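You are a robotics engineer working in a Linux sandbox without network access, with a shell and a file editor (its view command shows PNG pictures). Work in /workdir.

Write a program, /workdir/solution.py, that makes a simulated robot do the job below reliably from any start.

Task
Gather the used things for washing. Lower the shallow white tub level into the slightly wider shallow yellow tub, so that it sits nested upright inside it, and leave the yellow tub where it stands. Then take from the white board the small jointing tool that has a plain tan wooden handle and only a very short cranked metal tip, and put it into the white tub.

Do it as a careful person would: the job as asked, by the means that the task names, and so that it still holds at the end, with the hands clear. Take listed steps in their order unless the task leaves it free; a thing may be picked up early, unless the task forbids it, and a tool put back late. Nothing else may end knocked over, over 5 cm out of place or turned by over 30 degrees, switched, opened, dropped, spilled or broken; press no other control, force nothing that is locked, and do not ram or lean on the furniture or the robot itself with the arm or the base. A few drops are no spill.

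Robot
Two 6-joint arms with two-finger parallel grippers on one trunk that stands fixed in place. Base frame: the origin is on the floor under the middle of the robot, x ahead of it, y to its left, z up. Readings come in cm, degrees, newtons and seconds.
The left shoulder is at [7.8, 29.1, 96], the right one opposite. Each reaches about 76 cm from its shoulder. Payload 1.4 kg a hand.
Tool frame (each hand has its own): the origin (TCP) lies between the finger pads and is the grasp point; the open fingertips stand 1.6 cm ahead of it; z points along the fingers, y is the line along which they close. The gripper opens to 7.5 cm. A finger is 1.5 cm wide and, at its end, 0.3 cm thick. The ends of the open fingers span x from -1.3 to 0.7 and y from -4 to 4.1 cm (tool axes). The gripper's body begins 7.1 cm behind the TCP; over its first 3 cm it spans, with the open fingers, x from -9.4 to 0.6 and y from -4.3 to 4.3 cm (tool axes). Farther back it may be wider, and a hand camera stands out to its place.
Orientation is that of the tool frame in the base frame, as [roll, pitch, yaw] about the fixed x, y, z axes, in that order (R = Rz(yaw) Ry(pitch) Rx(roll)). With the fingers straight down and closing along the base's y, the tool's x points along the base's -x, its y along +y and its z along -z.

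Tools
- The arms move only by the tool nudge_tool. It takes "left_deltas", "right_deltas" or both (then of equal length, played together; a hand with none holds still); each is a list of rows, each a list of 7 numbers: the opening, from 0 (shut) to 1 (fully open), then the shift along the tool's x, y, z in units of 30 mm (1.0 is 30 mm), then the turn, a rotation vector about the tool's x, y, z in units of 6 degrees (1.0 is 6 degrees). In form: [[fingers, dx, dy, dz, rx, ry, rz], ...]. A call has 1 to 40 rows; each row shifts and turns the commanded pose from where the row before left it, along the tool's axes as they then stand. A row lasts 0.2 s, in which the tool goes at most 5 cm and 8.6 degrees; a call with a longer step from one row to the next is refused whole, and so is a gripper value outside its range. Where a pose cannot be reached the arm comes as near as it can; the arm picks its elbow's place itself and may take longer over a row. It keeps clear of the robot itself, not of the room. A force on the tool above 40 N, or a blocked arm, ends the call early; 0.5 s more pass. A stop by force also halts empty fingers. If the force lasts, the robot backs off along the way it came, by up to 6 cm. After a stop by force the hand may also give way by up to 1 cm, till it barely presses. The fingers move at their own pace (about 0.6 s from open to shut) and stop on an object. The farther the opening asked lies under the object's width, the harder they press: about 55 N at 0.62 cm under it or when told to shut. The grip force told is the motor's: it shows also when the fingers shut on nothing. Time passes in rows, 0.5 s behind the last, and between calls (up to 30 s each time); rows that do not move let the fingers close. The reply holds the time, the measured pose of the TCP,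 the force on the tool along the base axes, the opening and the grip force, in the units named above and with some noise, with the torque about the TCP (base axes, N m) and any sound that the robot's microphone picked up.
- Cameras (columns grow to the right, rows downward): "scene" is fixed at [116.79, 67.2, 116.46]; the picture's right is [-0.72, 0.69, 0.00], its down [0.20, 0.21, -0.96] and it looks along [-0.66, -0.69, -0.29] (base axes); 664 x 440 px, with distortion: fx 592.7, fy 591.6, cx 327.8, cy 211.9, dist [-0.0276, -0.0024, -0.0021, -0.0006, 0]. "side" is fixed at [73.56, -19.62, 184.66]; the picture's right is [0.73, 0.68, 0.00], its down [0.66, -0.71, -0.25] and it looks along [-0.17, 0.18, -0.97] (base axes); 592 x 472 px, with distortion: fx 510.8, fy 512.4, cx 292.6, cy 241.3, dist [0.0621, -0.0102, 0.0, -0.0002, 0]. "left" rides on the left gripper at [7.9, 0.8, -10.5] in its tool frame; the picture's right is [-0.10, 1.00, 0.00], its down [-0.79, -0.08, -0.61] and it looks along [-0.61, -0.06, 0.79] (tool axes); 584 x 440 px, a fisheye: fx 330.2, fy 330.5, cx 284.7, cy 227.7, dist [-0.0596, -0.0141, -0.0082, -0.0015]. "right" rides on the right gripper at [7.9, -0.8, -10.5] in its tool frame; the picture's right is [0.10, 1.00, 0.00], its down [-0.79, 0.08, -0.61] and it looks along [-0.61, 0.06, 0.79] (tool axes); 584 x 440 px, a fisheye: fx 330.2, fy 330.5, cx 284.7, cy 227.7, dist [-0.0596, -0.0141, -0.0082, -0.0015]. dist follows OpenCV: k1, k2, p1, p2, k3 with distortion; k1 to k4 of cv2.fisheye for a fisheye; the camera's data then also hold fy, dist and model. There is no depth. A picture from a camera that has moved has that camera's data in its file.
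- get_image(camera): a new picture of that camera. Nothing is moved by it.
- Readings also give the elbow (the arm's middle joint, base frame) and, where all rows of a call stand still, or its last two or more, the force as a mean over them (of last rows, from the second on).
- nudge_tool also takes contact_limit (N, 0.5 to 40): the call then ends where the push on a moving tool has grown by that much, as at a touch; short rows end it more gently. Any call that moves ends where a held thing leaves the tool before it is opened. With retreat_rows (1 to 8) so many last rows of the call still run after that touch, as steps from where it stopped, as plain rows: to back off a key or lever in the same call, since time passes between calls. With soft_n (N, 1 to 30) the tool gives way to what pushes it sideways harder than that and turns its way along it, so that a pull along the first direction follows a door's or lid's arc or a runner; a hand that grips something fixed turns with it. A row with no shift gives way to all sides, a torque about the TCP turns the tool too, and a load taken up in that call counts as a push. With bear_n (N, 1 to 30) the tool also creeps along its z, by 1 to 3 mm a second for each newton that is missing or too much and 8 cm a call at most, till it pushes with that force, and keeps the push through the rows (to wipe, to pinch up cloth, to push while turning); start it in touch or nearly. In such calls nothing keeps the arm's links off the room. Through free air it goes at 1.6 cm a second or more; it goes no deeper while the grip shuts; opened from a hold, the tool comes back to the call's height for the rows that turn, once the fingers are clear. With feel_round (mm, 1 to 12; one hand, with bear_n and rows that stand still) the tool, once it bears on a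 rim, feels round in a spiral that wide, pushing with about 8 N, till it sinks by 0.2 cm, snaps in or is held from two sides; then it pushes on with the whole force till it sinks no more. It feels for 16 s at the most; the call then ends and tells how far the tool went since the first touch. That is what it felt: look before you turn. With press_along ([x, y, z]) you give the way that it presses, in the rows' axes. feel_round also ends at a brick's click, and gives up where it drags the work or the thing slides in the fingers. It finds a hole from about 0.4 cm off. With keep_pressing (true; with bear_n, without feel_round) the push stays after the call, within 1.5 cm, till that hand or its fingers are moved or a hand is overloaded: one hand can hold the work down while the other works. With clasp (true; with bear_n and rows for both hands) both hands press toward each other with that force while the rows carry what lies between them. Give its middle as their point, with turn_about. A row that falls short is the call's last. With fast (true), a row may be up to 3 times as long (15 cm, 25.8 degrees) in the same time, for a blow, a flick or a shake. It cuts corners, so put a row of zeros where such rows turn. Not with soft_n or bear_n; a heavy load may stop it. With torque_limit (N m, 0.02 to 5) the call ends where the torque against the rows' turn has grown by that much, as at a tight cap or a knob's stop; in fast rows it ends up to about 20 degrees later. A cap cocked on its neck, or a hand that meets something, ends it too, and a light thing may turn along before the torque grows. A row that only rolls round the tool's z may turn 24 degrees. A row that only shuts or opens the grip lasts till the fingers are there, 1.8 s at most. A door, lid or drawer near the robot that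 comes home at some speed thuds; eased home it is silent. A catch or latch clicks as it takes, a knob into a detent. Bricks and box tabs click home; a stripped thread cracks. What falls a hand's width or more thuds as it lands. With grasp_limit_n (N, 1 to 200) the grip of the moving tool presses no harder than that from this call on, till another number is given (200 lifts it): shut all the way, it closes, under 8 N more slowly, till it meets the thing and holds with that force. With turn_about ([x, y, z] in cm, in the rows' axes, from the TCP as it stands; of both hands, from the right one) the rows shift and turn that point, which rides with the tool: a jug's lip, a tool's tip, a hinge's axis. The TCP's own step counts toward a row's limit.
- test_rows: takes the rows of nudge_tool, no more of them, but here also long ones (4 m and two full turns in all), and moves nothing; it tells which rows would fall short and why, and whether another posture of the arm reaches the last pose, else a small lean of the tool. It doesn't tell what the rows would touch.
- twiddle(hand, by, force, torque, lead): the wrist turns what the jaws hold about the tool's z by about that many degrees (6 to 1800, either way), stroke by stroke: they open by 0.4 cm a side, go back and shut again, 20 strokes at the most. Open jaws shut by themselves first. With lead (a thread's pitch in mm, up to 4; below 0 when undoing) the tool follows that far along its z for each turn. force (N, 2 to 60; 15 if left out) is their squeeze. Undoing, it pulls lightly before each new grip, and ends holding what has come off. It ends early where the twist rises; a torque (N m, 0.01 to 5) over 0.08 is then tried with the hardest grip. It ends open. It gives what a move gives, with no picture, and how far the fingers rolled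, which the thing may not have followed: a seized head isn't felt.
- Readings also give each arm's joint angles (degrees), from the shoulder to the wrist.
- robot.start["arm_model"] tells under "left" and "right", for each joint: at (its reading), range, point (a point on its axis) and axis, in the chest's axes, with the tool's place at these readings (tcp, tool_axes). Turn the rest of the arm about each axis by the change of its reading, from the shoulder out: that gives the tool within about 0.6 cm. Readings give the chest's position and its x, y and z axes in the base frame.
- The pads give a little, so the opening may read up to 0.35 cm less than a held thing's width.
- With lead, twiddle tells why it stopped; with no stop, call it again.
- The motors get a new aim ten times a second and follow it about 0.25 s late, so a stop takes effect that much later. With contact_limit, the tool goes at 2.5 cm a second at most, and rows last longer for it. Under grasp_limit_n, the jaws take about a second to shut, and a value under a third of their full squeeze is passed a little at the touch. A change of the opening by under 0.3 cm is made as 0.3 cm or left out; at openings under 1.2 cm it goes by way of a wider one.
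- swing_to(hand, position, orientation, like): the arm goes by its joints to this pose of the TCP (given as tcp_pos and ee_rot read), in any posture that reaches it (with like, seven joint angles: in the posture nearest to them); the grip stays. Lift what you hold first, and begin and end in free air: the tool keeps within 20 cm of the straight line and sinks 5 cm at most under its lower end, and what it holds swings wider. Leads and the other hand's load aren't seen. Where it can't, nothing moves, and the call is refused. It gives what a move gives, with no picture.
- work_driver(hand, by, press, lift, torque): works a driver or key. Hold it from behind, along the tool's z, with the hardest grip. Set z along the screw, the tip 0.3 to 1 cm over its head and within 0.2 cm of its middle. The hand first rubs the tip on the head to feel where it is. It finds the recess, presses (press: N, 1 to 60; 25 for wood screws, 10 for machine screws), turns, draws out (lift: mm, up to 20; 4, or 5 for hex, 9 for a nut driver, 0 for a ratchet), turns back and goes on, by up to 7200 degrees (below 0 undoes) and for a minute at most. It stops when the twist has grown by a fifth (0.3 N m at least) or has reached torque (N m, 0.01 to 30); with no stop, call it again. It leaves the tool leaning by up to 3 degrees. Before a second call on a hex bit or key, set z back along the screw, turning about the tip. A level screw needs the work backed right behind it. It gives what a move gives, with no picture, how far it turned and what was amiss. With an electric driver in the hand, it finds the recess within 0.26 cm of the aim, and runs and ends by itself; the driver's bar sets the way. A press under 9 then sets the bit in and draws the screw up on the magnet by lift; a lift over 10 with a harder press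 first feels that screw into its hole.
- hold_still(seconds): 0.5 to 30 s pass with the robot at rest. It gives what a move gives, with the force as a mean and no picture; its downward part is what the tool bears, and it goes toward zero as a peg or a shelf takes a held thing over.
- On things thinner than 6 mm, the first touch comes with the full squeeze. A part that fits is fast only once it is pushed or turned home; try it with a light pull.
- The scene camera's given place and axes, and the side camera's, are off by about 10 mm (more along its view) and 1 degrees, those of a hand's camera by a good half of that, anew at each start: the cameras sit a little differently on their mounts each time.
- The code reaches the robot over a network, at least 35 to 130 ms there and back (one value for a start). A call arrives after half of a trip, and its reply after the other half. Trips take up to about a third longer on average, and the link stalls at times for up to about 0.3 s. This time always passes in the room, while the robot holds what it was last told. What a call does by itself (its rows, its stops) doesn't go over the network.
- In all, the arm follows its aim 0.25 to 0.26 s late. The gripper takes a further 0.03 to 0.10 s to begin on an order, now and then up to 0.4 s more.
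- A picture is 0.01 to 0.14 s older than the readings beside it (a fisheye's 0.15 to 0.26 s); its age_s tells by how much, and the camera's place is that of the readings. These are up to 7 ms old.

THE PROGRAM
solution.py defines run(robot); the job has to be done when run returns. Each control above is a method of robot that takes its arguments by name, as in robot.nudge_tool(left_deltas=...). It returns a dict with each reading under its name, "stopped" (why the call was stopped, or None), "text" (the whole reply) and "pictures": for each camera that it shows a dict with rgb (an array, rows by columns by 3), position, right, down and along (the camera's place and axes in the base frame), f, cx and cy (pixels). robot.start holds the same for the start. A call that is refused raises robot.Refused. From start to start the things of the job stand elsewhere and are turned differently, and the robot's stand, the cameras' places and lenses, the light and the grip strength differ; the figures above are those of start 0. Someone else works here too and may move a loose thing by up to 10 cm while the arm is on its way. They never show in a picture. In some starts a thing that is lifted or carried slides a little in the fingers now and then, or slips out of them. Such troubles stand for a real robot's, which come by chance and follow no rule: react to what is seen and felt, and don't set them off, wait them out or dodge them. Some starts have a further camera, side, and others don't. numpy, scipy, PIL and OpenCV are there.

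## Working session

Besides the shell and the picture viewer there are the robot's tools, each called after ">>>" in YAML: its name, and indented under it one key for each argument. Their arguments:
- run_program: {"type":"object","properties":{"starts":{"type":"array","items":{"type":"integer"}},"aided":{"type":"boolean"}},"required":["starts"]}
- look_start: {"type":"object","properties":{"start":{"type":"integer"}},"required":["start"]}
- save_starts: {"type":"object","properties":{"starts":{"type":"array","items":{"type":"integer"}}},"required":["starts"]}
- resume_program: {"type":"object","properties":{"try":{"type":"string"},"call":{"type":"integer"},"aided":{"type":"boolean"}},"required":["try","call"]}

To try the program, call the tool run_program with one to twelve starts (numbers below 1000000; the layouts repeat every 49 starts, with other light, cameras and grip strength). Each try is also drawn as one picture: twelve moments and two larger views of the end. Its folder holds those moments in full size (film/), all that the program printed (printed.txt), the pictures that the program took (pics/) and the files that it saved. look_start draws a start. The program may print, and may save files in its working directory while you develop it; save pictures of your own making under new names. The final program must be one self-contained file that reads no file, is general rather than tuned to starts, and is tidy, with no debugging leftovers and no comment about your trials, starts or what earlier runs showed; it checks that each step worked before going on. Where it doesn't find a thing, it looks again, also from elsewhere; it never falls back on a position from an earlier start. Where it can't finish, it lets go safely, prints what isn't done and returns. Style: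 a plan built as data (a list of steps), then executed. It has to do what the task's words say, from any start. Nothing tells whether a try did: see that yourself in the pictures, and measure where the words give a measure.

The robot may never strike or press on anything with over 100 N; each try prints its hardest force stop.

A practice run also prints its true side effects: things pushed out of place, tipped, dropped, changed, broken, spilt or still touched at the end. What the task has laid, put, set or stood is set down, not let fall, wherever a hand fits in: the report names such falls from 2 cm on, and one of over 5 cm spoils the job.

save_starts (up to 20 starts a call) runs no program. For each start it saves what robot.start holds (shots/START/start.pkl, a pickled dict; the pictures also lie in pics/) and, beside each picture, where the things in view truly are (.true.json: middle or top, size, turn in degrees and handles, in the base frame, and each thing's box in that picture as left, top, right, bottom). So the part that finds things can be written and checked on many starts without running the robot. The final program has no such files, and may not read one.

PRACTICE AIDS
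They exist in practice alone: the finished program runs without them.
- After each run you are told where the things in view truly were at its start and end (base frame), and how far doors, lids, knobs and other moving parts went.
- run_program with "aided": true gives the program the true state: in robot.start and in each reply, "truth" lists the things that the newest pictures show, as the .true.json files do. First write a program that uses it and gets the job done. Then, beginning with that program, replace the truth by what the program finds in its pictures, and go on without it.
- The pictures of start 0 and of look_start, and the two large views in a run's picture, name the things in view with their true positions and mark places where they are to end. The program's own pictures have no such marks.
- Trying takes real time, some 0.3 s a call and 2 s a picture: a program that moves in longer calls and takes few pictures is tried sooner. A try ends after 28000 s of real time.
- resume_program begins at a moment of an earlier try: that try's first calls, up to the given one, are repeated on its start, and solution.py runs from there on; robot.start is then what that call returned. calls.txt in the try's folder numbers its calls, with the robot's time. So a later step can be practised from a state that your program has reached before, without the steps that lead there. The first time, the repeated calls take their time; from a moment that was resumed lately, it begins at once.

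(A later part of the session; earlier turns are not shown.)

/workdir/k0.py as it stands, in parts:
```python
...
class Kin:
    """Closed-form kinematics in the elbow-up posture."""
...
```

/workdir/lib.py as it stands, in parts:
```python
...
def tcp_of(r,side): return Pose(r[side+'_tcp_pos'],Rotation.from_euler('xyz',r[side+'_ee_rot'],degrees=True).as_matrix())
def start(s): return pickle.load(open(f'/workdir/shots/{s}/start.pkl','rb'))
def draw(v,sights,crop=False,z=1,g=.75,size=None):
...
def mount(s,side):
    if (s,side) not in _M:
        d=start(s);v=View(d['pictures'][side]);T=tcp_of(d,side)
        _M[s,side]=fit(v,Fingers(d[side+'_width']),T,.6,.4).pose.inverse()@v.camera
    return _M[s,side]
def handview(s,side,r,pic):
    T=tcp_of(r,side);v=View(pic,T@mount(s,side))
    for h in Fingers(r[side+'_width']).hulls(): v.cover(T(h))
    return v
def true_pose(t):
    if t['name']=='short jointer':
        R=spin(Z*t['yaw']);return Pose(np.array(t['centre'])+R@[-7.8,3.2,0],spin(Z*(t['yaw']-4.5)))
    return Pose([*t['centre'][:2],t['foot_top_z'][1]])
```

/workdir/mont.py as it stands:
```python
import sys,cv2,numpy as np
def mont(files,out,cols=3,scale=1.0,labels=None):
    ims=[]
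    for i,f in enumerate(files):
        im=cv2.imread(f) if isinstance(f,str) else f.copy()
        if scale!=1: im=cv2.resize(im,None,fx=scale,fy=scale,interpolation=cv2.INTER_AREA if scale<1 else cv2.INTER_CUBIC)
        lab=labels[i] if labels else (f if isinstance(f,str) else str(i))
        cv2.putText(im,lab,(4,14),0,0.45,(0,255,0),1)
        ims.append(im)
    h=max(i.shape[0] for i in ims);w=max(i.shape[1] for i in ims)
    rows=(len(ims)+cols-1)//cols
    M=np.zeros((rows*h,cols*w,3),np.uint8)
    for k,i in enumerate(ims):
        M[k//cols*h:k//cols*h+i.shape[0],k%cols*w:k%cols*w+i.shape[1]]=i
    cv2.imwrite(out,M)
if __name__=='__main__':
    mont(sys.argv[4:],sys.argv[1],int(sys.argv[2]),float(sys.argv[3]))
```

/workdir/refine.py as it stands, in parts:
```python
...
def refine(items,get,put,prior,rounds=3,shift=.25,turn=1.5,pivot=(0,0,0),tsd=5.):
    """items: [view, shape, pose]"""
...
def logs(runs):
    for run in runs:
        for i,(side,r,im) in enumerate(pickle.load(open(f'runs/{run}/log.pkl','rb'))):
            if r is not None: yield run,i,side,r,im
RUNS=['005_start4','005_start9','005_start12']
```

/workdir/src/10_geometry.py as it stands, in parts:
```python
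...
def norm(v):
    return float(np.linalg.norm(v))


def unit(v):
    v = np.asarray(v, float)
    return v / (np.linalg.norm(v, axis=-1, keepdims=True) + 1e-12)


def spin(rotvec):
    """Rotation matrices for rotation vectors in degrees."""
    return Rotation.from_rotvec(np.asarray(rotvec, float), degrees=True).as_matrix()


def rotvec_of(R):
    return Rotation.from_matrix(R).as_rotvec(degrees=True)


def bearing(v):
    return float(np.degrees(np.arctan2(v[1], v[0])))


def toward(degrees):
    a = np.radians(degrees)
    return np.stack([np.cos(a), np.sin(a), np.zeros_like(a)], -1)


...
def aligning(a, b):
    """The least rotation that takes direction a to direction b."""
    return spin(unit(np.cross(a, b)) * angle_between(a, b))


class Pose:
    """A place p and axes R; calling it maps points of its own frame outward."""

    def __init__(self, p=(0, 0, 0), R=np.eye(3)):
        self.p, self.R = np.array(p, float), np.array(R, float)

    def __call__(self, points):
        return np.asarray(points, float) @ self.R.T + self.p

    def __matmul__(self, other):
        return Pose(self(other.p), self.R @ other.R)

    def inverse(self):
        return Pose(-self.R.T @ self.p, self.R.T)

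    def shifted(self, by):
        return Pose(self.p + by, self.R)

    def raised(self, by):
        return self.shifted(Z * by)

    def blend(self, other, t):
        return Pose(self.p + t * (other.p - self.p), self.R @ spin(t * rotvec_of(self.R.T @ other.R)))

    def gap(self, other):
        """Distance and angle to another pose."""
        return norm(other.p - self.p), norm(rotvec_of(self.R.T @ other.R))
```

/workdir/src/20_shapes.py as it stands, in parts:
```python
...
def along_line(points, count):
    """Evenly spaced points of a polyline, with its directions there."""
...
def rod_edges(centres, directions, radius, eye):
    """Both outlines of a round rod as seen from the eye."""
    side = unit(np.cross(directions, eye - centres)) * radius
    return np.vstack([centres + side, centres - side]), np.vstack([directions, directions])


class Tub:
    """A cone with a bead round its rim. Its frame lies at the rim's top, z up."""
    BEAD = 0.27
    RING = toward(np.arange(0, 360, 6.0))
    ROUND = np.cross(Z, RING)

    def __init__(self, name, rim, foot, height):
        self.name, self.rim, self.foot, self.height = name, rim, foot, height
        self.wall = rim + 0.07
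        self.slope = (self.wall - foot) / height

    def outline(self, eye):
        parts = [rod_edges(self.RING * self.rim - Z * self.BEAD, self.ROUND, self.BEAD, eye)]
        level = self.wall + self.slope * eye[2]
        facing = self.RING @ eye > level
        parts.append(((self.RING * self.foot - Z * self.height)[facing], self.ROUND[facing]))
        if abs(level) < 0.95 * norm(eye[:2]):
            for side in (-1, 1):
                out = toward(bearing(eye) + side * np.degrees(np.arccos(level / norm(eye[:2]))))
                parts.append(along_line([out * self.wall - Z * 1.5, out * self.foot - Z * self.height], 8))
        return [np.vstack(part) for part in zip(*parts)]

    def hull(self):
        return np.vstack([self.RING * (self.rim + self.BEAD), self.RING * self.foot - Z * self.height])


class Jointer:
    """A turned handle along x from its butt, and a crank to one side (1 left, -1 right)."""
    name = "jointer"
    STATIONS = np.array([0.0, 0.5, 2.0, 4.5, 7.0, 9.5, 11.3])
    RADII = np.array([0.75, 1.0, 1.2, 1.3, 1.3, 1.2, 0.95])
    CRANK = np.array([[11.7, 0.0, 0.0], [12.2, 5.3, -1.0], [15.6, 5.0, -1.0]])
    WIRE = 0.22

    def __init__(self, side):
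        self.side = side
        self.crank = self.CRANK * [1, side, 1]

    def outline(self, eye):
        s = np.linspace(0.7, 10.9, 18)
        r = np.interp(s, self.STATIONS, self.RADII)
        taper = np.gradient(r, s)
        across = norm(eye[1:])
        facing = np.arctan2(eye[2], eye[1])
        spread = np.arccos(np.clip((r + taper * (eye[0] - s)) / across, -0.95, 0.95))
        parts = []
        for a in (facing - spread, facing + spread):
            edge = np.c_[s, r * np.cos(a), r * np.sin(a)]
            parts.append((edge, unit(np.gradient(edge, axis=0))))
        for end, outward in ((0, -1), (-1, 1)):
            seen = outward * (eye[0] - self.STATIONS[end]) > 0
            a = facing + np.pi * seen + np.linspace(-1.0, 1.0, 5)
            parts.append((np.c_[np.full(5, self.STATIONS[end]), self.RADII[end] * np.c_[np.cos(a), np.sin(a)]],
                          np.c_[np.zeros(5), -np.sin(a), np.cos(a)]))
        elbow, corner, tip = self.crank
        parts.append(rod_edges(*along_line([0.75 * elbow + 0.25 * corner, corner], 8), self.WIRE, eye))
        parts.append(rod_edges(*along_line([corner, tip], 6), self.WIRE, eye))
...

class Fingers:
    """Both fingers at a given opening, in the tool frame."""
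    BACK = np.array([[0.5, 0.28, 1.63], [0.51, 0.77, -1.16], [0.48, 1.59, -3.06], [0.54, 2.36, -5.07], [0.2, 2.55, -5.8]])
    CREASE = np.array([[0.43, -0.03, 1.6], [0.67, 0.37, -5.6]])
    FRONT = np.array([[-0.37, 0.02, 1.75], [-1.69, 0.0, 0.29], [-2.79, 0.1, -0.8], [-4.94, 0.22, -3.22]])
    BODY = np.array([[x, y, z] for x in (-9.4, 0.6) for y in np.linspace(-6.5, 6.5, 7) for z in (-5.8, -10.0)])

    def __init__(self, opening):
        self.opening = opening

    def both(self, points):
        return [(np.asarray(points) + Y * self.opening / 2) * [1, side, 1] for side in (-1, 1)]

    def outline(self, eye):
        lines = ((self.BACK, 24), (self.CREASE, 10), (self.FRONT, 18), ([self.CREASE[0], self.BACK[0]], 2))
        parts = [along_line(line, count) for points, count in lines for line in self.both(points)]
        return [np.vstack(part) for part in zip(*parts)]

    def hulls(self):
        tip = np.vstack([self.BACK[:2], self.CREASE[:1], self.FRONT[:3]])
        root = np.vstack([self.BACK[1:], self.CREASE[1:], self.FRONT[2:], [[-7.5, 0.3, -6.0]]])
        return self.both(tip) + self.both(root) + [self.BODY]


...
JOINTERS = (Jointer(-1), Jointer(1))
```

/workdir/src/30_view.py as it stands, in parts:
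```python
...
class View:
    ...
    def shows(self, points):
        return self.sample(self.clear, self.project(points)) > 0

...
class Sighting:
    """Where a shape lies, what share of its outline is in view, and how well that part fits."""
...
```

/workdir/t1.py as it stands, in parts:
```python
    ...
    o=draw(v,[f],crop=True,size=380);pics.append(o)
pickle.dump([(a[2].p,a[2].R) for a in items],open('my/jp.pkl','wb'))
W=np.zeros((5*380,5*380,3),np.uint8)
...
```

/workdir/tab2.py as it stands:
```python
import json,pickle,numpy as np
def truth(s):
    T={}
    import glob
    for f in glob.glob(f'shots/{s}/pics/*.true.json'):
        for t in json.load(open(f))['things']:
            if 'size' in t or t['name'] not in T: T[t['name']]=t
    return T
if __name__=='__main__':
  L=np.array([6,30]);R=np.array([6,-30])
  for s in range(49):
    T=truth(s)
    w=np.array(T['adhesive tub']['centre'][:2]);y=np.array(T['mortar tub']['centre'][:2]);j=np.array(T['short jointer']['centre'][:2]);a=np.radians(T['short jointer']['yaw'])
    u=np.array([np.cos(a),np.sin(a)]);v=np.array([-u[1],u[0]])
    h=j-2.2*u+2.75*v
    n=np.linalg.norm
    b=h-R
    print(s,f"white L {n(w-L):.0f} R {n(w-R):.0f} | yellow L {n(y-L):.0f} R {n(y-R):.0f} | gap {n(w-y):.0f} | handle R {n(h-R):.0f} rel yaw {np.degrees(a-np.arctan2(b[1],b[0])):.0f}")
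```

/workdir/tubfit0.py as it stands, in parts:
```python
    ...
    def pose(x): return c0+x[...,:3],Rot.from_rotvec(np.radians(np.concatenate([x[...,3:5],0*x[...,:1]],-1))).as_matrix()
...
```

View /workdir/my/j1.png

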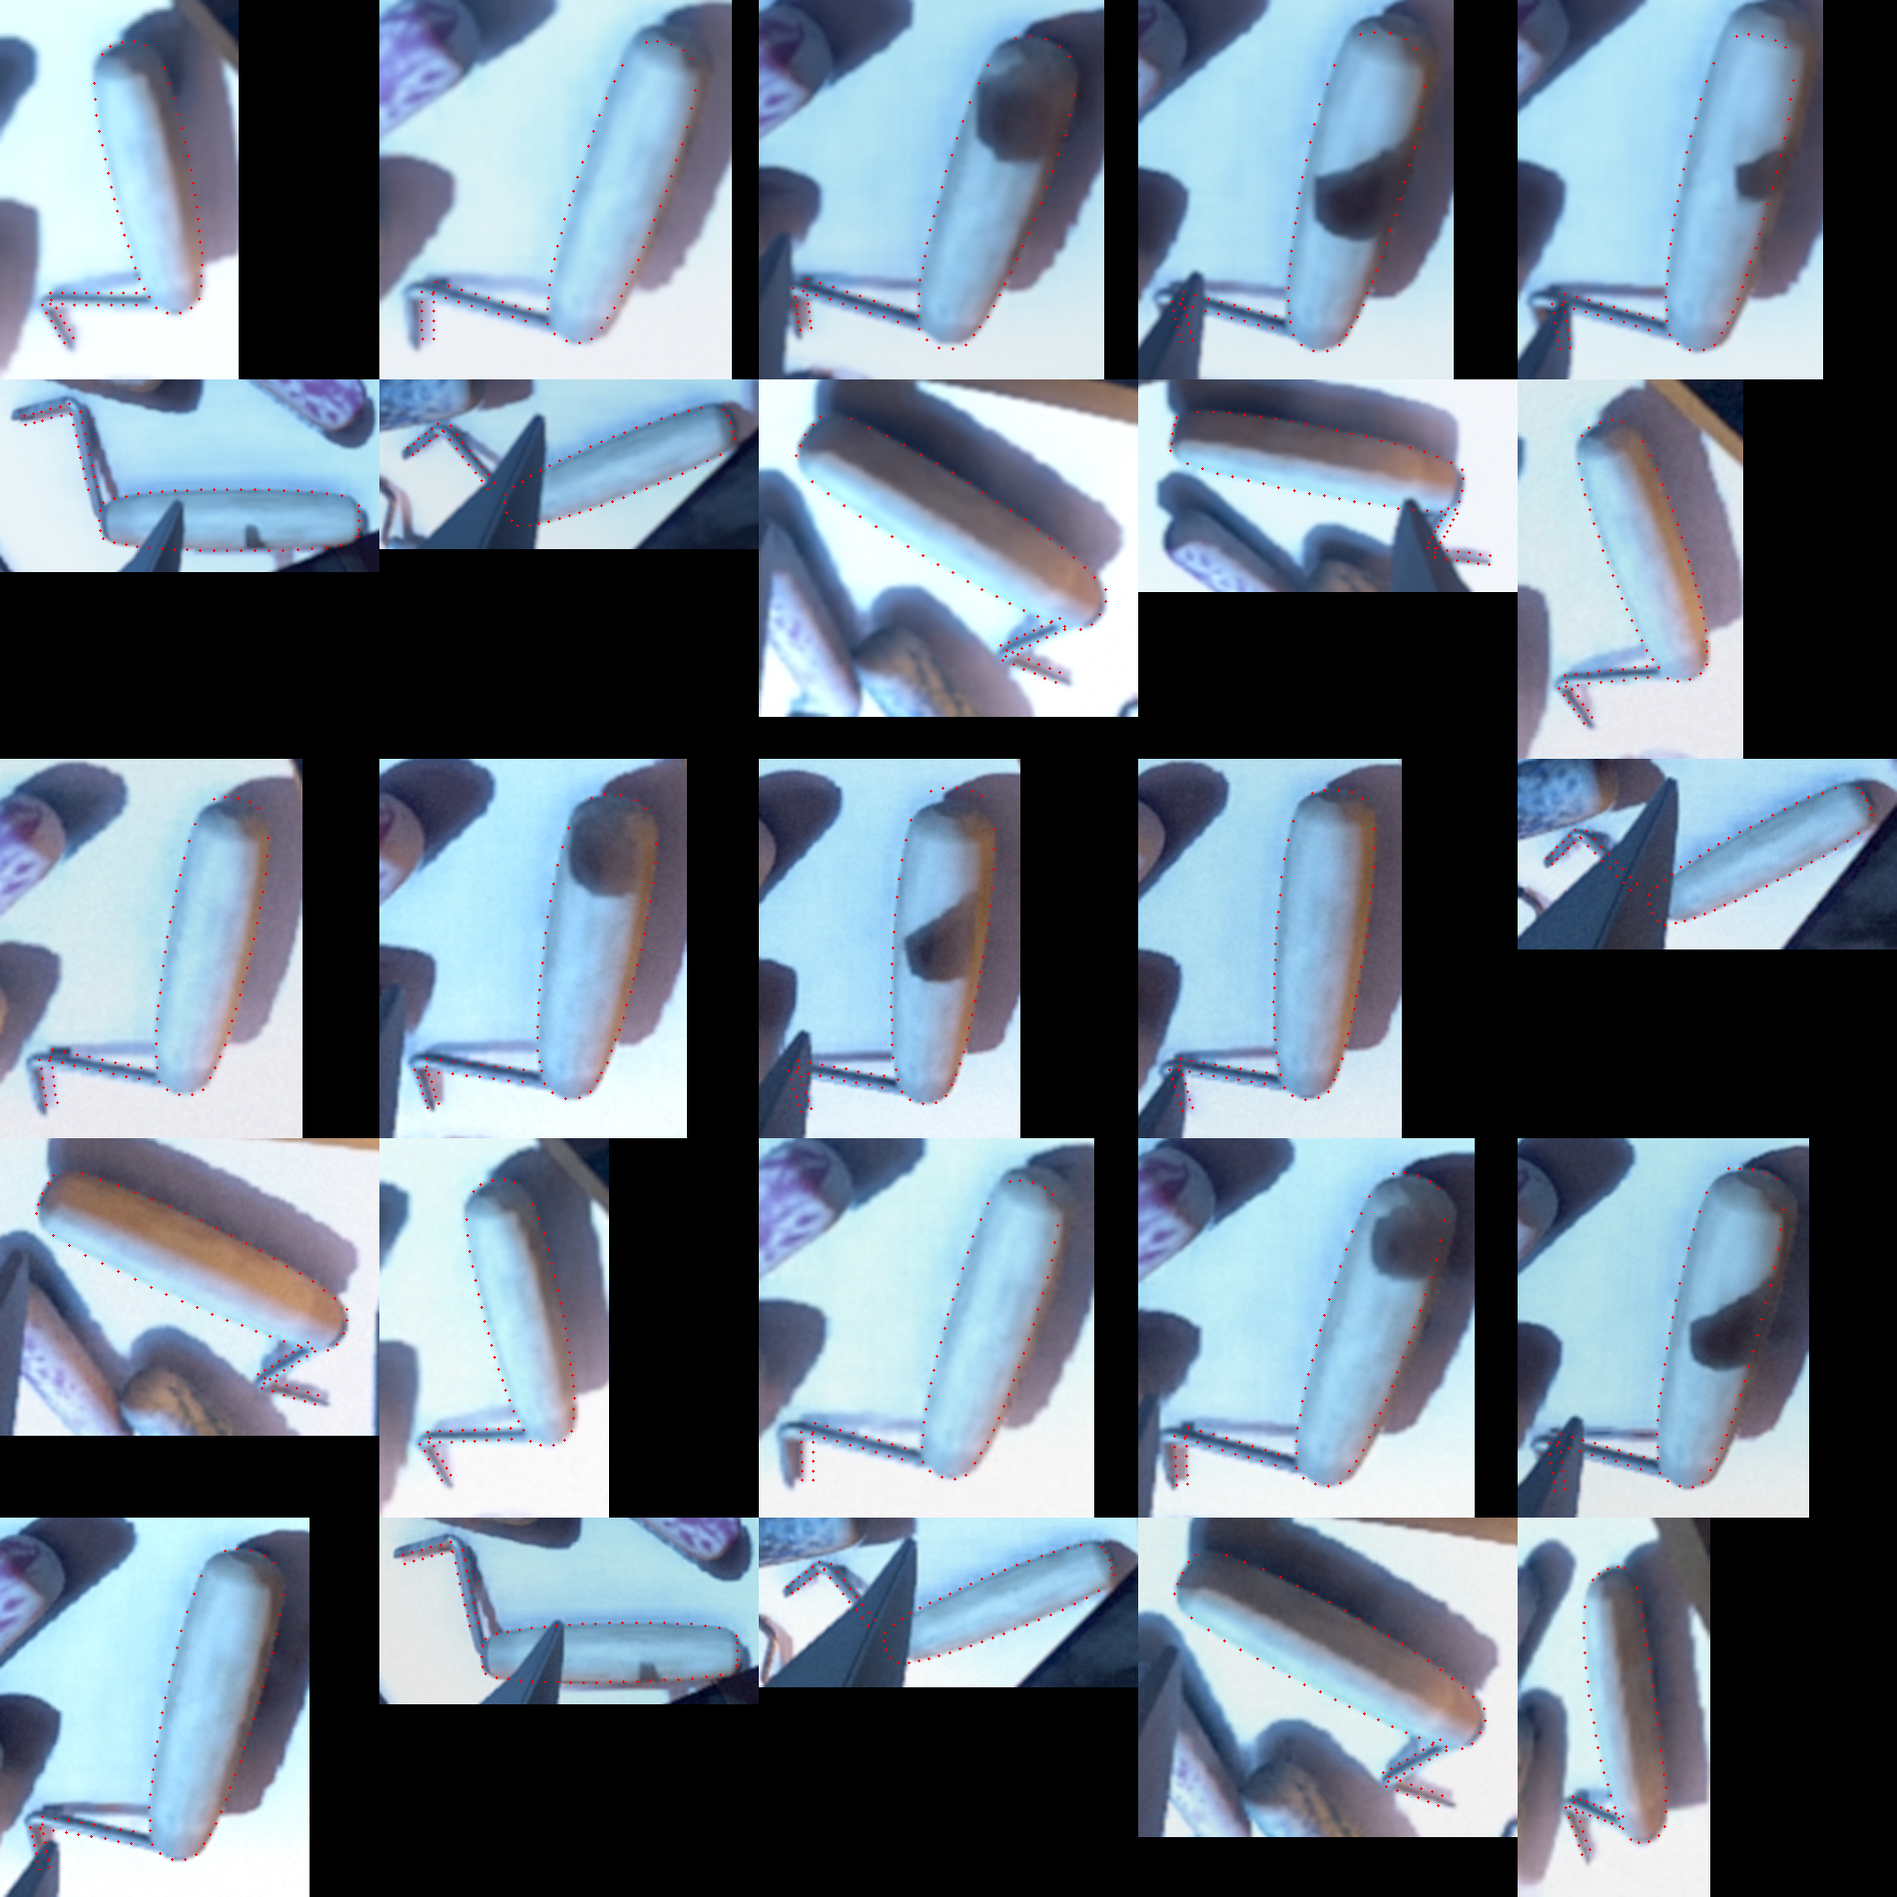

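```bash
cd /workdir; python - <<'E'
import re
s=open('src/20_shapes.py').read()
a=s.index('class Jointer:');b=s.index('class Fingers:')
new='''class Jointer:
    """A turned handle along x from its butt, and a crank to one side (1 left, -1 right)."""
    name = "jointer"
    STATIONS = np.array([0.0, 0.4, 1.0, 2.2, 4.0, 6.0, 8.0, 9.7, 10.9, 11.4])
    RADII = np.array([0.8, 1.02, 1.12, 1.22, 1.3, 1.32, 1.27, 1.18, 1.02, 0.8])
    CRANK = np.array([[11.7, 0.0, 0.0], [12.2, 5.3, -1.0], [15.6, 5.0, -1.0]])
    WIRE = 0.22

    def __init__(self, side):
        self.side = side
        self.crank = self.CRANK * [1, side, 1]
        ring = np.roll(toward(np.arange(0, 360, 6.0)), 1, axis=1)
        self.handle = np.vstack([X * s + ring * r for s, r in zip(self.STATIONS, self.RADII)])

    def outline(self, eye):
        elbow, corner, tip = self.crank
        parts = [silhouette(self.handle, eye, 50),
                 rod_edges(*along_line([0.75 * elbow + 0.25 * corner, corner], 12), self.WIRE, eye),
                 rod_edges(*along_line([corner, tip], 10), self.WIRE, eye)]
        return [np.vstack(part) for part in zip(*parts)]


'''
s=s[:a]+new+s[b:]
s=s.replace('''class Tub:''','''def silhouette(cloud, eye, count):
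    """The outline of a convex cloud of points as seen from the eye."""
    rays = (cloud - eye) @ aligning(Z, cloud.mean(0) - eye)
    corners = cv2.convexHull((rays[:, :2] / rays[:, 2:]).astype(np.float32), returnPoints=False).ravel()
    loop = np.roll(corners, -corners.argmin())
    return along_line(cloud[np.r_[loop, loop[0]]], count)


class Tub:''')
open('src/20_shapes.py','w').write(s)
E
cat > t2.py <<'E'
from lib import *
from refine import *
import refine as rf
items=[];J=JOINTERS[0]
P=pickle.load(open('my/jp.pkl','rb'));k=0
for run,i,side,r,im in logs(RUNS):
    s=int(run.split('start')[1])
    T={t['name']:t for t in im['truth']}
    if side!='right' or 'short jointer' not in T: continue
    v=handview(s,side,r,im['pictures'][side]);g=true_pose(T['short jointer'])
    if v.shows(g(J.outline(g.inverse()(v.camera.p))[0])).mean()<.65 or norm(v.camera.p-g.p)>35: continue
    f=fit(v,J,g,[.7,.7,.25],2.5,(7,0,0))
    print(run,i,round(f.score,2),round(f.seen,2),(f.pose((7,0,0))-g((7,0,0))).round(1),rotvec_of(g.R.T@f.pose.R).round(0))
    items.append([v,J,f.pose])
def get(): return np.r_[Jointer.RADII,Jointer.STATIONS[-1],Jointer.CRANK.ravel(),Jointer.WIRE]
def put(x):
    Jointer.RADII=x[:10].copy();Jointer.STATIONS=Jointer.STATIONS.copy();Jointer.STATIONS[-1]=x[10];Jointer.STATIONS[-2]=x[10]-.5;Jointer.CRANK=x[11:20].reshape(3,3).copy();Jointer.WIRE=x[20];J.__init__(-1)
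refine(items,get,put,[.1]*10+[.02]+[.3,.001,.3, .3,.3,.02, .3,.3,.3,.05],rounds=5,shift=.2,turn=1.5,pivot=(7,0,0))
W=np.zeros((5*380,5*380,3),np.uint8)
for k,(v,sh,p) in enumerate(items[:25]):
    o=draw(v,[Sighting(sh,p)],crop=True,size=380);W[k//5*380:k//5*380+o.shape[0],k%5*380:k%5*380+o.shape[1]]=o
cv2.imwrite('my/j1.png',W)
E
python t2.py
```

```text
005_start4 1 0.62 1.0 [ 0.3 -0.2  0.4] [-2.  1. -3.]
005_start4 6 0.6 1.0 [ 0.8  0.1 -0. ] [ 5. -3. -2.]
005_start4 7 0.62 0.96 [0.7 0.1 0.1] [ 3. -3. -2.]
005_start4 8 0.64 0.69 [0.7 0.1 0. ] [ 4. -3. -2.]
005_start4 9 0.62 0.76 [1.4 0.3 0.1] [ 2.  2. -1.]
005_start4 10 0.66 0.95 [ 0.5 -0.4  0.3] [ 1.  1. -1.]
005_start4 11 0.71 0.83 [ 0.4 -0.4  0.1] [ 3. -7. -7.]
005_start4 12 0.7 1.0 [ 0.6 -0.1  0.3] [-0. -1. -3.]
005_start4 13 0.62 0.77 [ 0.7 -0.5  0.2] [ 1. -6.  1.]
005_start9 1 0.71 1.0 [-0.2  0.4  0.1] [-3.  3.  3.]
005_start9 6 0.61 1.0 [ 0.   0.2 -0. ] [-5.  1.  3.]
005_start9 7 0.62 1.0 [ 0.4  0.2 -0. ] [-4.  0.  3.]
005_start9 8 0.71 0.73 [ 0.6  0.2 -0.1] [ 2. -1.  4.]
005_start9 9 0.72 0.78 [ 0.7  0.1 -0.1] [1. 1. 4.]
005_start9 10 0.73 0.74 [0.  0.4 0.1] [ 4. -5.  0.]
005_start9 11 0.66 1.0 [0.2 0.3 0.1] [-1.  3.  2.]
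005_start12 1 0.66 1.0 [-0.4  0.1 -0.2] [-2.  4. -1.]
005_start12 6 0.52 1.0 [ 0.   0.2 -0.3] [2. 3. 0.]
005_start12 7 0.59 1.0 [ 0.4  0.4 -0.6] [ 6. -0. -0.]
005_start12 8 0.67 0.68 [ 0.4  0.1 -0.3] [ 3.  1. -0.]
005_start12 9 0.61 0.86 [ 0.3  0.1 -0.4] [ 0.  1. -0.]
005_start12 10 0.65 0.9 [ 0.3  0.2 -0.4] [-2.  0. -1.]
005_start12 11 0.71 0.78 [ 0.3  0.  -0.2] [ 8. -1. -2.]
005_start12 12 0.7 1.0 [ 0.1 -0.1 -0.2] [-2.  4. -2.]
005_start12 14 0.61 1.0 [ 0.2 -0.2 -0.3] [-1.  3. -1.]
score 0.651 med 0.50 
score 0.660 med 0.25 
score 0.665 med 0.25 
score 0.668 med 0.25 
score 0.669 med 0.25 [0.81, 1.04, 1.11, 1.2, 1.27, 1.27, 1.27, 1.19, 1.07, 0.81, 11.4, 11.85, -0.0, -0.14, 12.02, 5.41, -1.0, 15.61, 5.06, -0.95, 0.17]
```

View /workdir/my/j1.png

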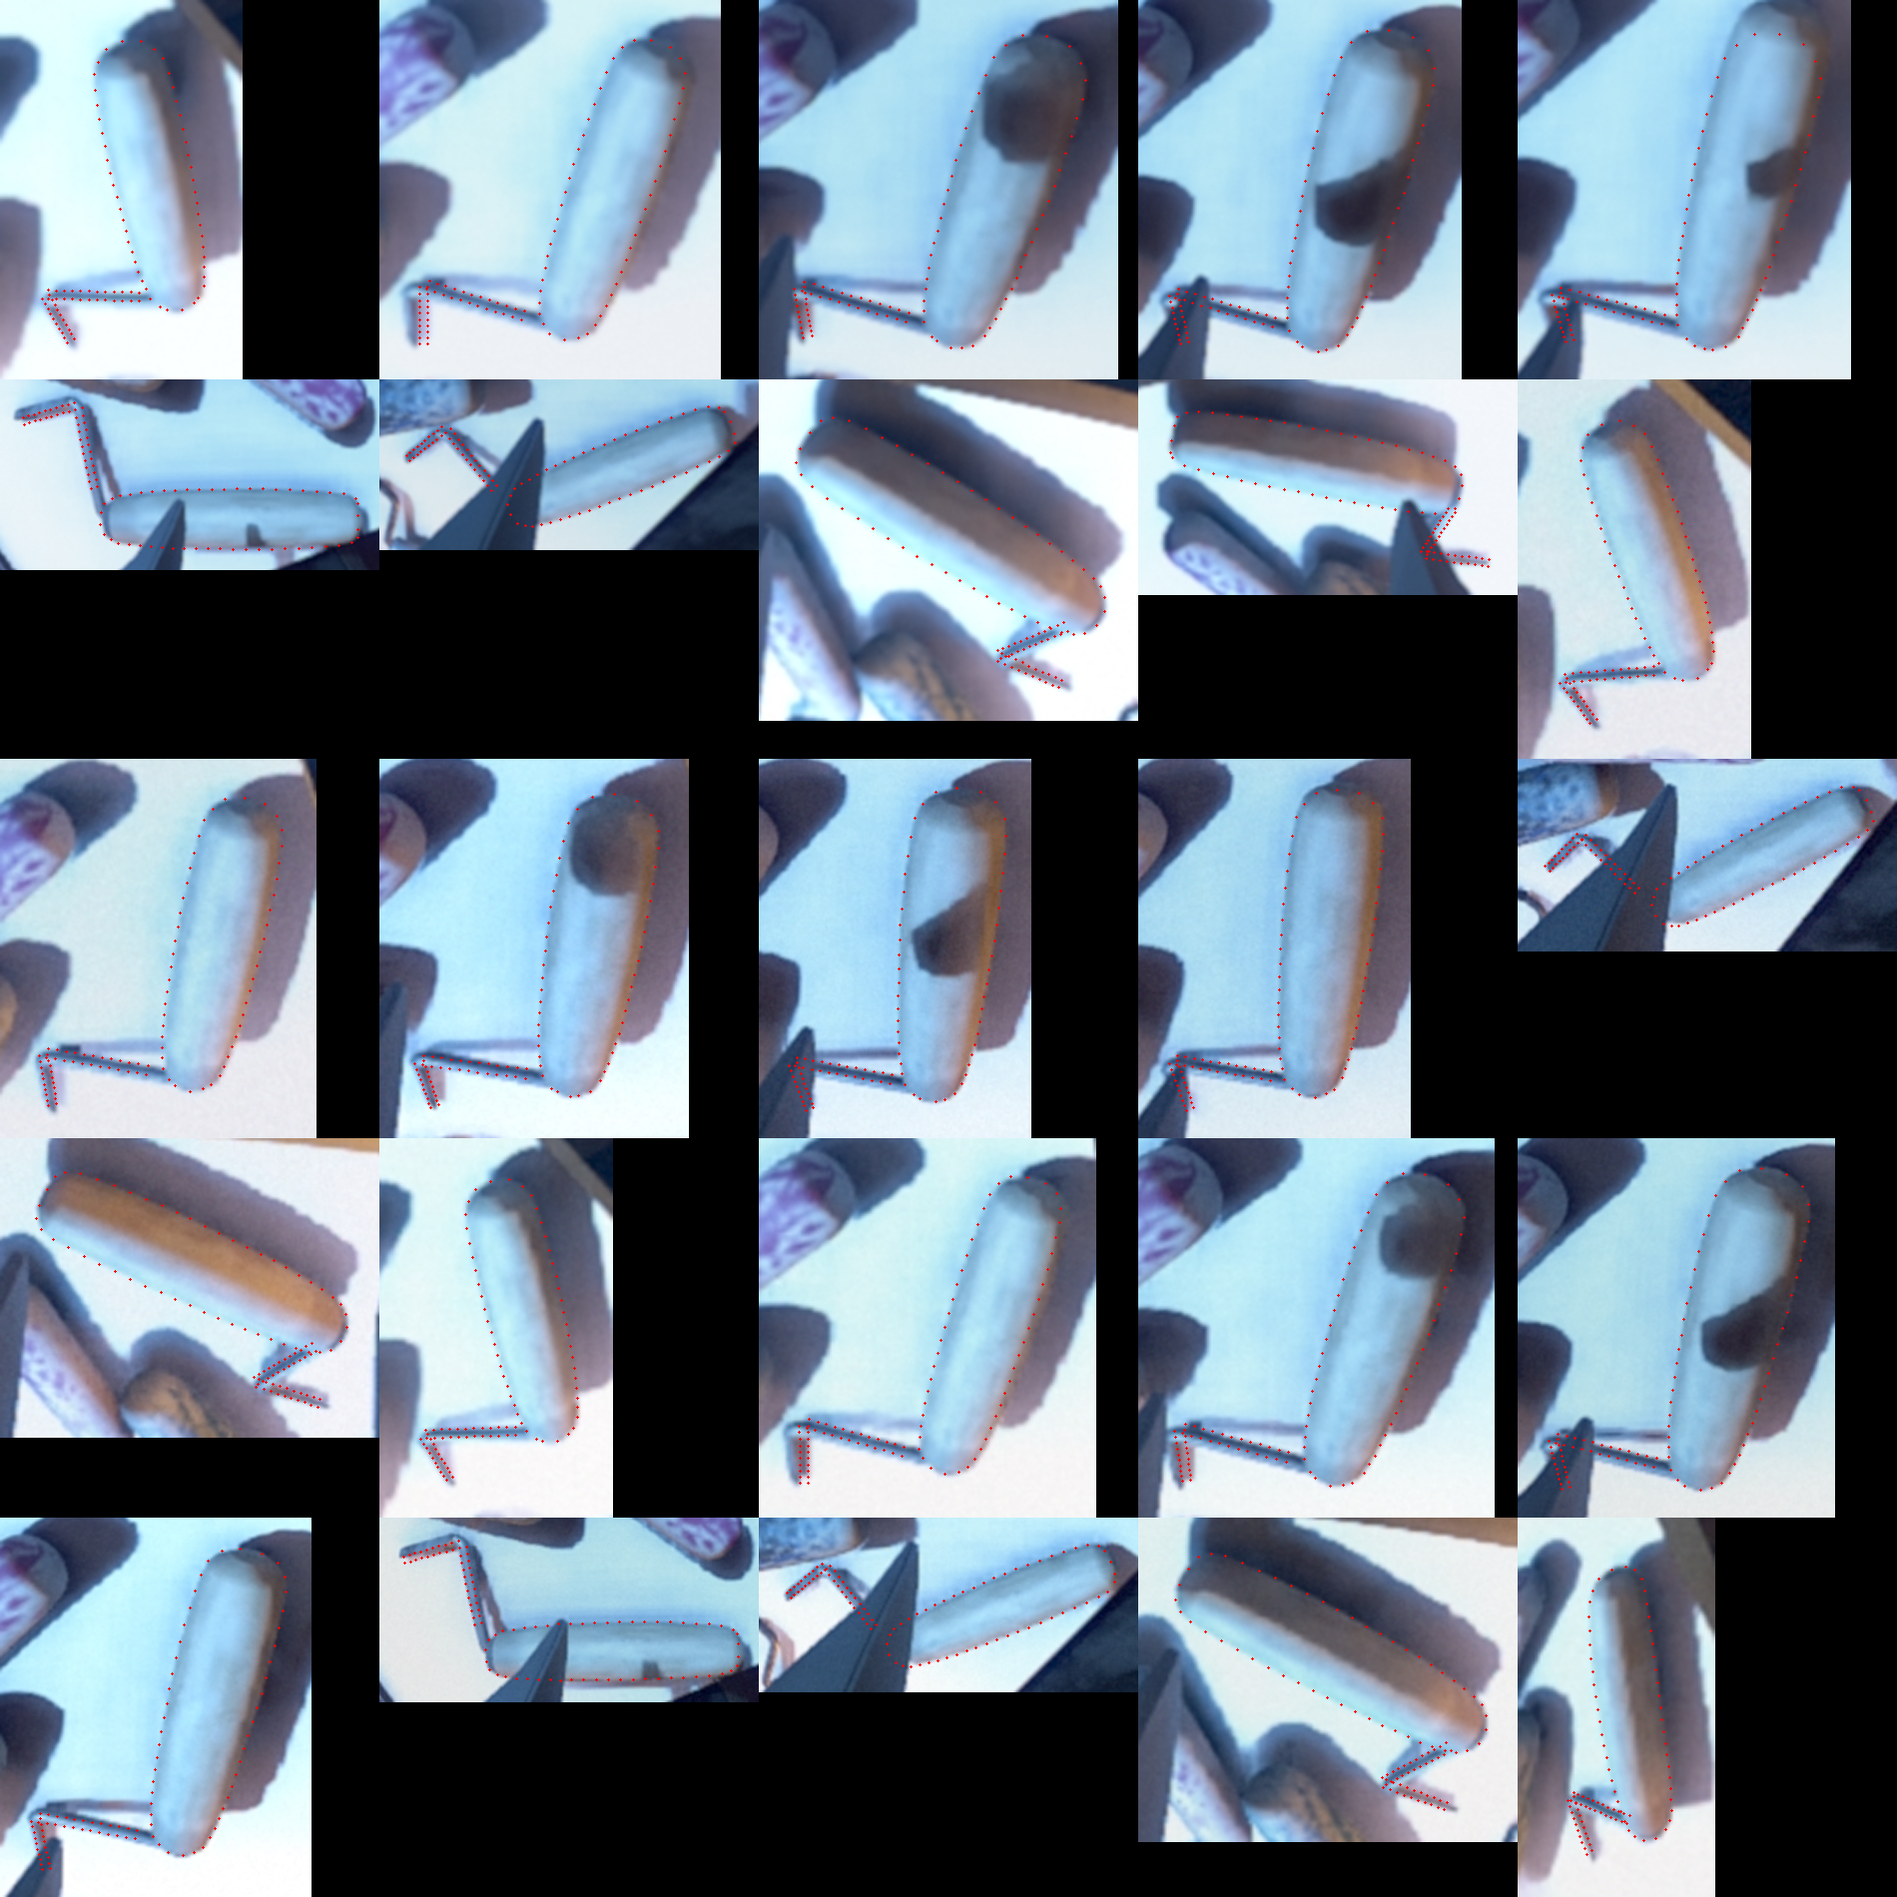

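```bash
cd /workdir; python - <<'E'
import pickle,numpy as np
np.set_printoptions(precision=2,suppress=True,linewidth=150)
d=pickle.load(open('shots/0/start.pkl','rb'))
print([k for k in d])
for s in('left','right'):
    m=d['arm_model'][s]
    for k in m: print(k,np.array(m[k]).tolist())
exec(open('k0.py').read())
k=Kin(d,'right');print(k.sh,k.l1,k.l2,k.l3,k.W,k.sign,k.zero,k.at,k.base)
print(d['text'])
E
cat runs/005_start4/calls.txt | head -20
```

```text
['stopped', 'text', 't', 'left_tcp_pos', 'left_ee_rot', 'left_force', 'left_torque', 'left_width', 'left_grasp_force', 'left_joint angles', 'left_elbow', 'right_tcp_pos', 'right_ee_rot', 'right_force', 'right_torque', 'right_width', 'right_grasp_force', 'right_joint angles', 'right_elbow', 'chest position', 'chest axes', 'pictures', 'arm_model']
at [26.19, 7.77, 0.0, 86.51, 85.85, 90.09, 25.88]
range [[-148.0, 173.0], [-88.0, 118.0], [0.0, 0.0], [2.0, 175.0], [-88.0, 88.0], [2.0, 178.0], [-118.0, 118.0]]
point [[6.0, 30.0, -4.09], [7.79, 29.12, 0.0], [7.79, 29.12, 0.0], [11.0, 27.54, 26.16], [33.32, 16.56, 30.31], [36.85, 14.83, 22.9], [33.3, 16.58, 19.38]]
axis [[0.0, 0.0, -1.0], [0.4413, 0.8974, 0.0], [0.0, 0.0, 0.0], [0.4413, 0.8974, 0.0], [0.4413, 0.8974, 0.0], [0.8974, -0.4413, -0.0024], [0.0015, -0.0025, 1.0]]
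slides [False, False, False, False, False, False, False]
tcp [28.88, 16.64, 6.29]
tool_axes [[-1.0, 0.0054, 0.0015], [0.0054, 1.0, 0.0024], [-0.0015, 0.0025, -1.0]]
at [42.28, 14.08, 0.0, 78.88, 86.85, 89.59, 42.1]
range [[-148.0, 173.0], [-88.0, 118.0], [0.0, 0.0], [2.0, 175.0], [-88.0, 88.0], [2.0, 178.0], [-118.0, 118.0]]
point [[6.0, -30.0, -4.09], [7.48, -28.65, 0.0], [7.48, -28.65, 0.0], [12.23, -24.33, 25.61], [30.56, -7.66, 30.34], [33.5, -4.99, 22.95], [30.57, -7.62, 19.41]]
axis [[0.0, 0.0, 1.0], [-0.6728, 0.7398, 0.0], [0.0, 0.0, 0.0], [-0.6728, 0.7398, 0.0], [-0.6728, 0.7398, 0.0], [-0.7398, -0.6728, -0.0033], [-0.0024, 0.0076, -1.0]]
slides [False, False, False, False, False, False, False]
tcp [26.14, -7.54, 6.32]
tool_axes [[-1.0, -0.0032, 0.0024], [-0.0032, 1.0, 0.0076], [-0.0024, 0.0076, -1.0]]
[ 2.   96.01] 26.40259456912338 25.224010386895973 7.4029903078761485 [ -4.4    0.01 -16.63] [ 1. -1.  0. -1. -1. -1.  1.] [  42.29   75.93    0.    -65.12 -100.62    0.41   42.1 ] [42.28 14.08  0.   78.88 86.85 89.59 42.1 ] [  6.01 -30.01  91.92]
t: 0.0
left_tcp_pos: [28.88, 16.65, 102.29]
left_ee_rot: [179.9, -0.1, 179.7]
left_force: [0.3, -0.1, 0.0]
left_torque: [0.01, 0.01, 0.0]
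left_width: 7.49
left_grasp_force: 0.0
left_joint angles: [26.2, 7.8, 0.0, 86.5, 85.9, 90.1, 25.9]
left_elbow: [11.0, 27.51, 122.21]
right_tcp_pos: [26.13, -7.54, 102.32]
right_ee_rot: [179.6, -0.1, -179.8]
right_force: [-0.3, -0.9, 0.5]
right_torque: [0.0, 0.04, 0.0]
right_width: 7.49
right_grasp_force: 0.1
right_joint angles: [42.3, 14.1, 0.0, 78.9, 86.9, 89.6, 42.1]
right_elbow: [12.18, -24.31, 121.61]
chest position: [0.01, -0.01, 96.01]
chest axes: [[1.0, 0.0002, 0.0], [-0.0002, 1.0, 0.0], [0.0, 0.0, 1.0]]
1 2.7 s nudge_tool
2 3.9 s nudge_tool
3 3.9 s get_image
4 5.7 s nudge_tool
5 6.9 s nudge_tool
6 7.0 s get_image
7 9.5 s nudge_tool
8 10.7 s nudge_tool
9 10.8 s get_image
10 12.0 s nudge_tool
11 13.2 s nudge_tool
12 13.2 s get_image
13 14.5 s nudge_tool
14 15.7 s nudge_tool
15 15.8 s get_image
16 17.0 s nudge_tool
17 18.2 s nudge_tool
18 18.3 s get_image
19 20.7 s nudge_tool
20 21.9 s nudge_tool
```

```bash
cd /workdir; python - <<'E'
s=open('src/20_shapes.py').read()
s=s.replace("RADII = np.array([0.8, 1.02, 1.12, 1.22, 1.3, 1.32, 1.27, 1.18, 1.02, 0.8])","RADII = np.array([0.81, 1.04, 1.11, 1.2, 1.27, 1.28, 1.27, 1.19, 1.07, 0.81])")
s=s.replace("[[11.7, 0.0, 0.0], [12.2, 5.3, -1.0], [15.6, 5.0, -1.0]]","[[11.85, 0.0, -0.14], [12.02, 5.41, -1.0], [15.61, 5.06, -0.95]]").replace("WIRE = 0.22","WIRE = 0.17")
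open('src/20_shapes.py','w').write(s)
s=open('src/10_geometry.py').read()
a=s.index('class Pose:')
s=s[:a]+'''def about(axis, degrees):
    return spin(np.multiply.outer(degrees, axis))


def excess(value, limit=0.0):
    return np.maximum(value - limit, 0.0)


class Pose:
    """A place p and axes R, or arrays of them; calling it maps points of its own frame outward."""

    def __init__(self, p=(0, 0, 0), R=np.eye(3)):
        self.p, self.R = np.array(p, float), np.array(R, float)

    def __call__(self, points):
        points = np.asarray(points, float)
        if points.ndim == 1:
            return self.R @ points + self.p
        return points @ self.R.swapaxes(-1, -2) + self.p[..., None, :]

    def __matmul__(self, other):
        return Pose((self.R @ other.p[..., None])[..., 0] + self.p, self.R @ other.R)

    def inverse(self):
        back = self.R.swapaxes(-1, -2)
        return Pose(-(back @ self.p[..., None])[..., 0], back)

    def shifted(self, by):
        return Pose(self.p + by, self.R)

    def raised(self, by):
        return self.shifted(np.multiply.outer(by, Z))

    def blend(self, other, t):
        return Pose(self.p + np.multiply.outer(t, other.p - self.p), self.R @ about(rotvec_of(self.R.T @ other.R), t))

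    def gap(self, other):
        """Distance and angle to another pose."""
        return norm(other.p - self.p), norm(rotvec_of(self.R.T @ other.R))


def cheapest(cost, *ranges):
    """The arguments within the ranges at which a vectorised cost is least, and that cost."""
    low, high = np.array(ranges, float).T
    rng = np.random.default_rng(0)
    tries = rng.uniform(low, high, (800 * len(ranges), len(ranges)))
    for _ in range(12):
        costs = cost(*tries.T)
        best = tries[np.argsort(costs)[:40]]
        steps = best[rng.integers(40, size=600)] - best[rng.integers(40, size=600)]
        offspring = best[rng.integers(20, size=600)] + steps * rng.uniform(0, 0.9, (600, 1))
        tries = np.clip(np.vstack([best, offspring + rng.normal(0, 0.005, steps.shape) * (high - low)]), low, high)
    return tries[0], float(costs.min())


'''
s=s.replace("    return float(np.degrees(np.arctan2(v[1], v[0])))","    return np.degrees(np.arctan2(v[..., 1], v[..., 0]))")
s=s.replace('''def bearing(v):''','''def wrapped(degrees):
    return (degrees + 180) % 360 - 180


def bearing(v):''')
open('src/10_geometry.py','w').write(s)
E
cat > src/50_linkage.py <<'E'
# ---------------------------------------------------------------- what an arm can reach

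class Linkage:
    """An arm's joint angles for poses of its tool, with the elbow up."""
    JOINTS = [0, 1, 3, 4, 5, 6]

    def __init__(self, model, chest):
        points, axes = np.array(model["point"]) + chest, np.array(model["axis"])
        tool = Pose(np.array(model["tcp"]) + chest, np.transpose(model["tool_axes"]))
        fingers, out = tool.R[:, 2], unit(np.cross(axes[1], Z))
        wrist = points[6] + fingers * ((points[5] - points[6]) @ fingers)
        self.base, self.wrist = points[0] * [1, 1, 0], tool.inverse()(wrist)
        chain = (np.array([points[1], points[3], points[4], wrist]) - self.base) @ (out + 1j * Z)
        self.shoulder, self.links = chain[0], abs(np.diff(chain))
        self.low, self.high = np.array(model["range"])[self.JOINTS].T
        self.now = np.array(model["at"])[self.JOINTS]
        pitch = np.cross(out, Z)
        self.signs = np.sign((axes[self.JOINTS] * [Z, pitch, pitch, pitch, out, fingers]).sum(1))
        self.zero = self._angles(tool)[0]

    def _angles(self, pose):
        upper, fore, hand = self.links
        wrist, fingers = pose(self.wrist) - self.base, pose.R[..., 2]
        out = toward(bearing(wrist))
        plane = out + 1j * Z
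        dip = np.angle((fingers * plane).sum(-1))
        span = (wrist * plane).sum(-1) - hand * np.exp(1j * dip) - self.shoulder
        elbow = -np.arccos(np.clip((abs(span) ** 2 - upper ** 2 - fore ** 2) / (2 * upper * fore), -1, 1))
        lift = np.angle(span / (upper + fore * np.exp(1j * elbow)))
        sway = np.arcsin(np.clip((fingers * np.cross(Z, out)).sum(-1), -1, 1))
        under = out * np.sin(dip)[..., None] - Z * np.cos(dip)[..., None]
        roll = np.arctan2((np.cross(under, pose.R[..., 0]) * fingers).sum(-1), (under * pose.R[..., 0]).sum(-1))
        angles = np.degrees(np.stack([np.radians(bearing(wrist)), lift, elbow, dip - lift - elbow, sway, roll], -1))
        return angles, upper + fore - abs(span)

    def margins(self, pose):
        """The length that the arm has to spare, and the least angle left to a joint's end."""
        angles, spare = self._angles(pose)
        joints = self.now + self.signs * wrapped(angles - self.zero)
        return spare, np.minimum(joints - self.low, self.high - joints).min(-1)

    def strain(self, pose):
        """0 for an easy pose, 1 at the edge of what is safe to ask for, and steeply more beyond."""
        spare, angle = self.margins(pose)
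        return (excess(4.0, spare) / 3.0) ** 4 + (excess(12.0, angle) / 8.0) ** 4


E
cat > t3.py <<'E'
from lib import *
exec(open('k0.py').read().replace('def unit','def unit_').replace('unit(','unit_(').replace('unit__','unit_'))
np.set_printoptions(precision=2,suppress=True,linewidth=150)
d=start(0)
for side in('left','right'):
    L=Linkage(d['arm_model'][side],np.array(d['chest position']));K=Kin(d,side)
    print(L.signs,L.links,L.shoulder,L.wrist)
    for run,i,s,r,im in __import__('refine').logs(['005_start4']):
        if s==side and i%4==0:
            T=tcp_of(r,s);a,sp=L._angles(T);print(L.now+L.signs*wrapped(a-L.zero),np.array(r[s+'_joint angles'])[L.JOINTS],L.margins(T))
E
python t3.py
```

```text
[-1. -1. -1. -1.  1. -1.] [26.4  25.22  7.4 ] (1.9946177462788175+96.01j) [ -4.4   -0.01 -16.63]
[12.35 37.48 64.54 62.97 89.64 -2.46] [12.3 37.5 64.6 62.9 89.6 -2.5] (np.float64(4.981105507609293), np.float64(25.033364297132806))
[45.   31.64 92.85 21.4  92.83  4.47] [45.  31.6 92.8 21.4 92.8  4.4] (np.float64(11.805201180237887), np.float64(66.60104790807858))
[ 1. -1. -1. -1. -1.  1.] [26.4  25.22  7.4 ] (2.0032201784811163+96.01j) [ -4.4    0.01 -16.63]
[-3.18 28.09 69.1  82.9  90.21 -3.28] [-3.2 28.2 68.9 83.  90.2 -3.3] (np.float64(5.9014451882348595), np.float64(5.102364387809303))
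[-25.91  40.68  76.96  62.88  90.04 -15.81] [-25.9  40.7  76.9  62.9  90.  -15.8] (np.float64(7.650255355352016), np.float64(25.124470519390087))
[ -1.01  57.36  50.85  53.63  82.25 -21.8 ] [ -1.   57.4  50.8  53.7  82.2 -21.8] (np.float64(2.6795105602554656), np.float64(34.37390581464189))
[  4.25  50.36  55.48  63.05 100.02  43.41] [  4.2  50.3  55.5  63.1 100.   43.3] (np.float64(3.383017002665575), np.float64(24.946734666388636))
[ 29.42  12.98 121.31   5.81  89.94  -0.45] [ 29.4  13.  121.3   5.9  89.9  -0.4] (np.float64(21.10322341853399), np.float64(53.69074939518106))
```

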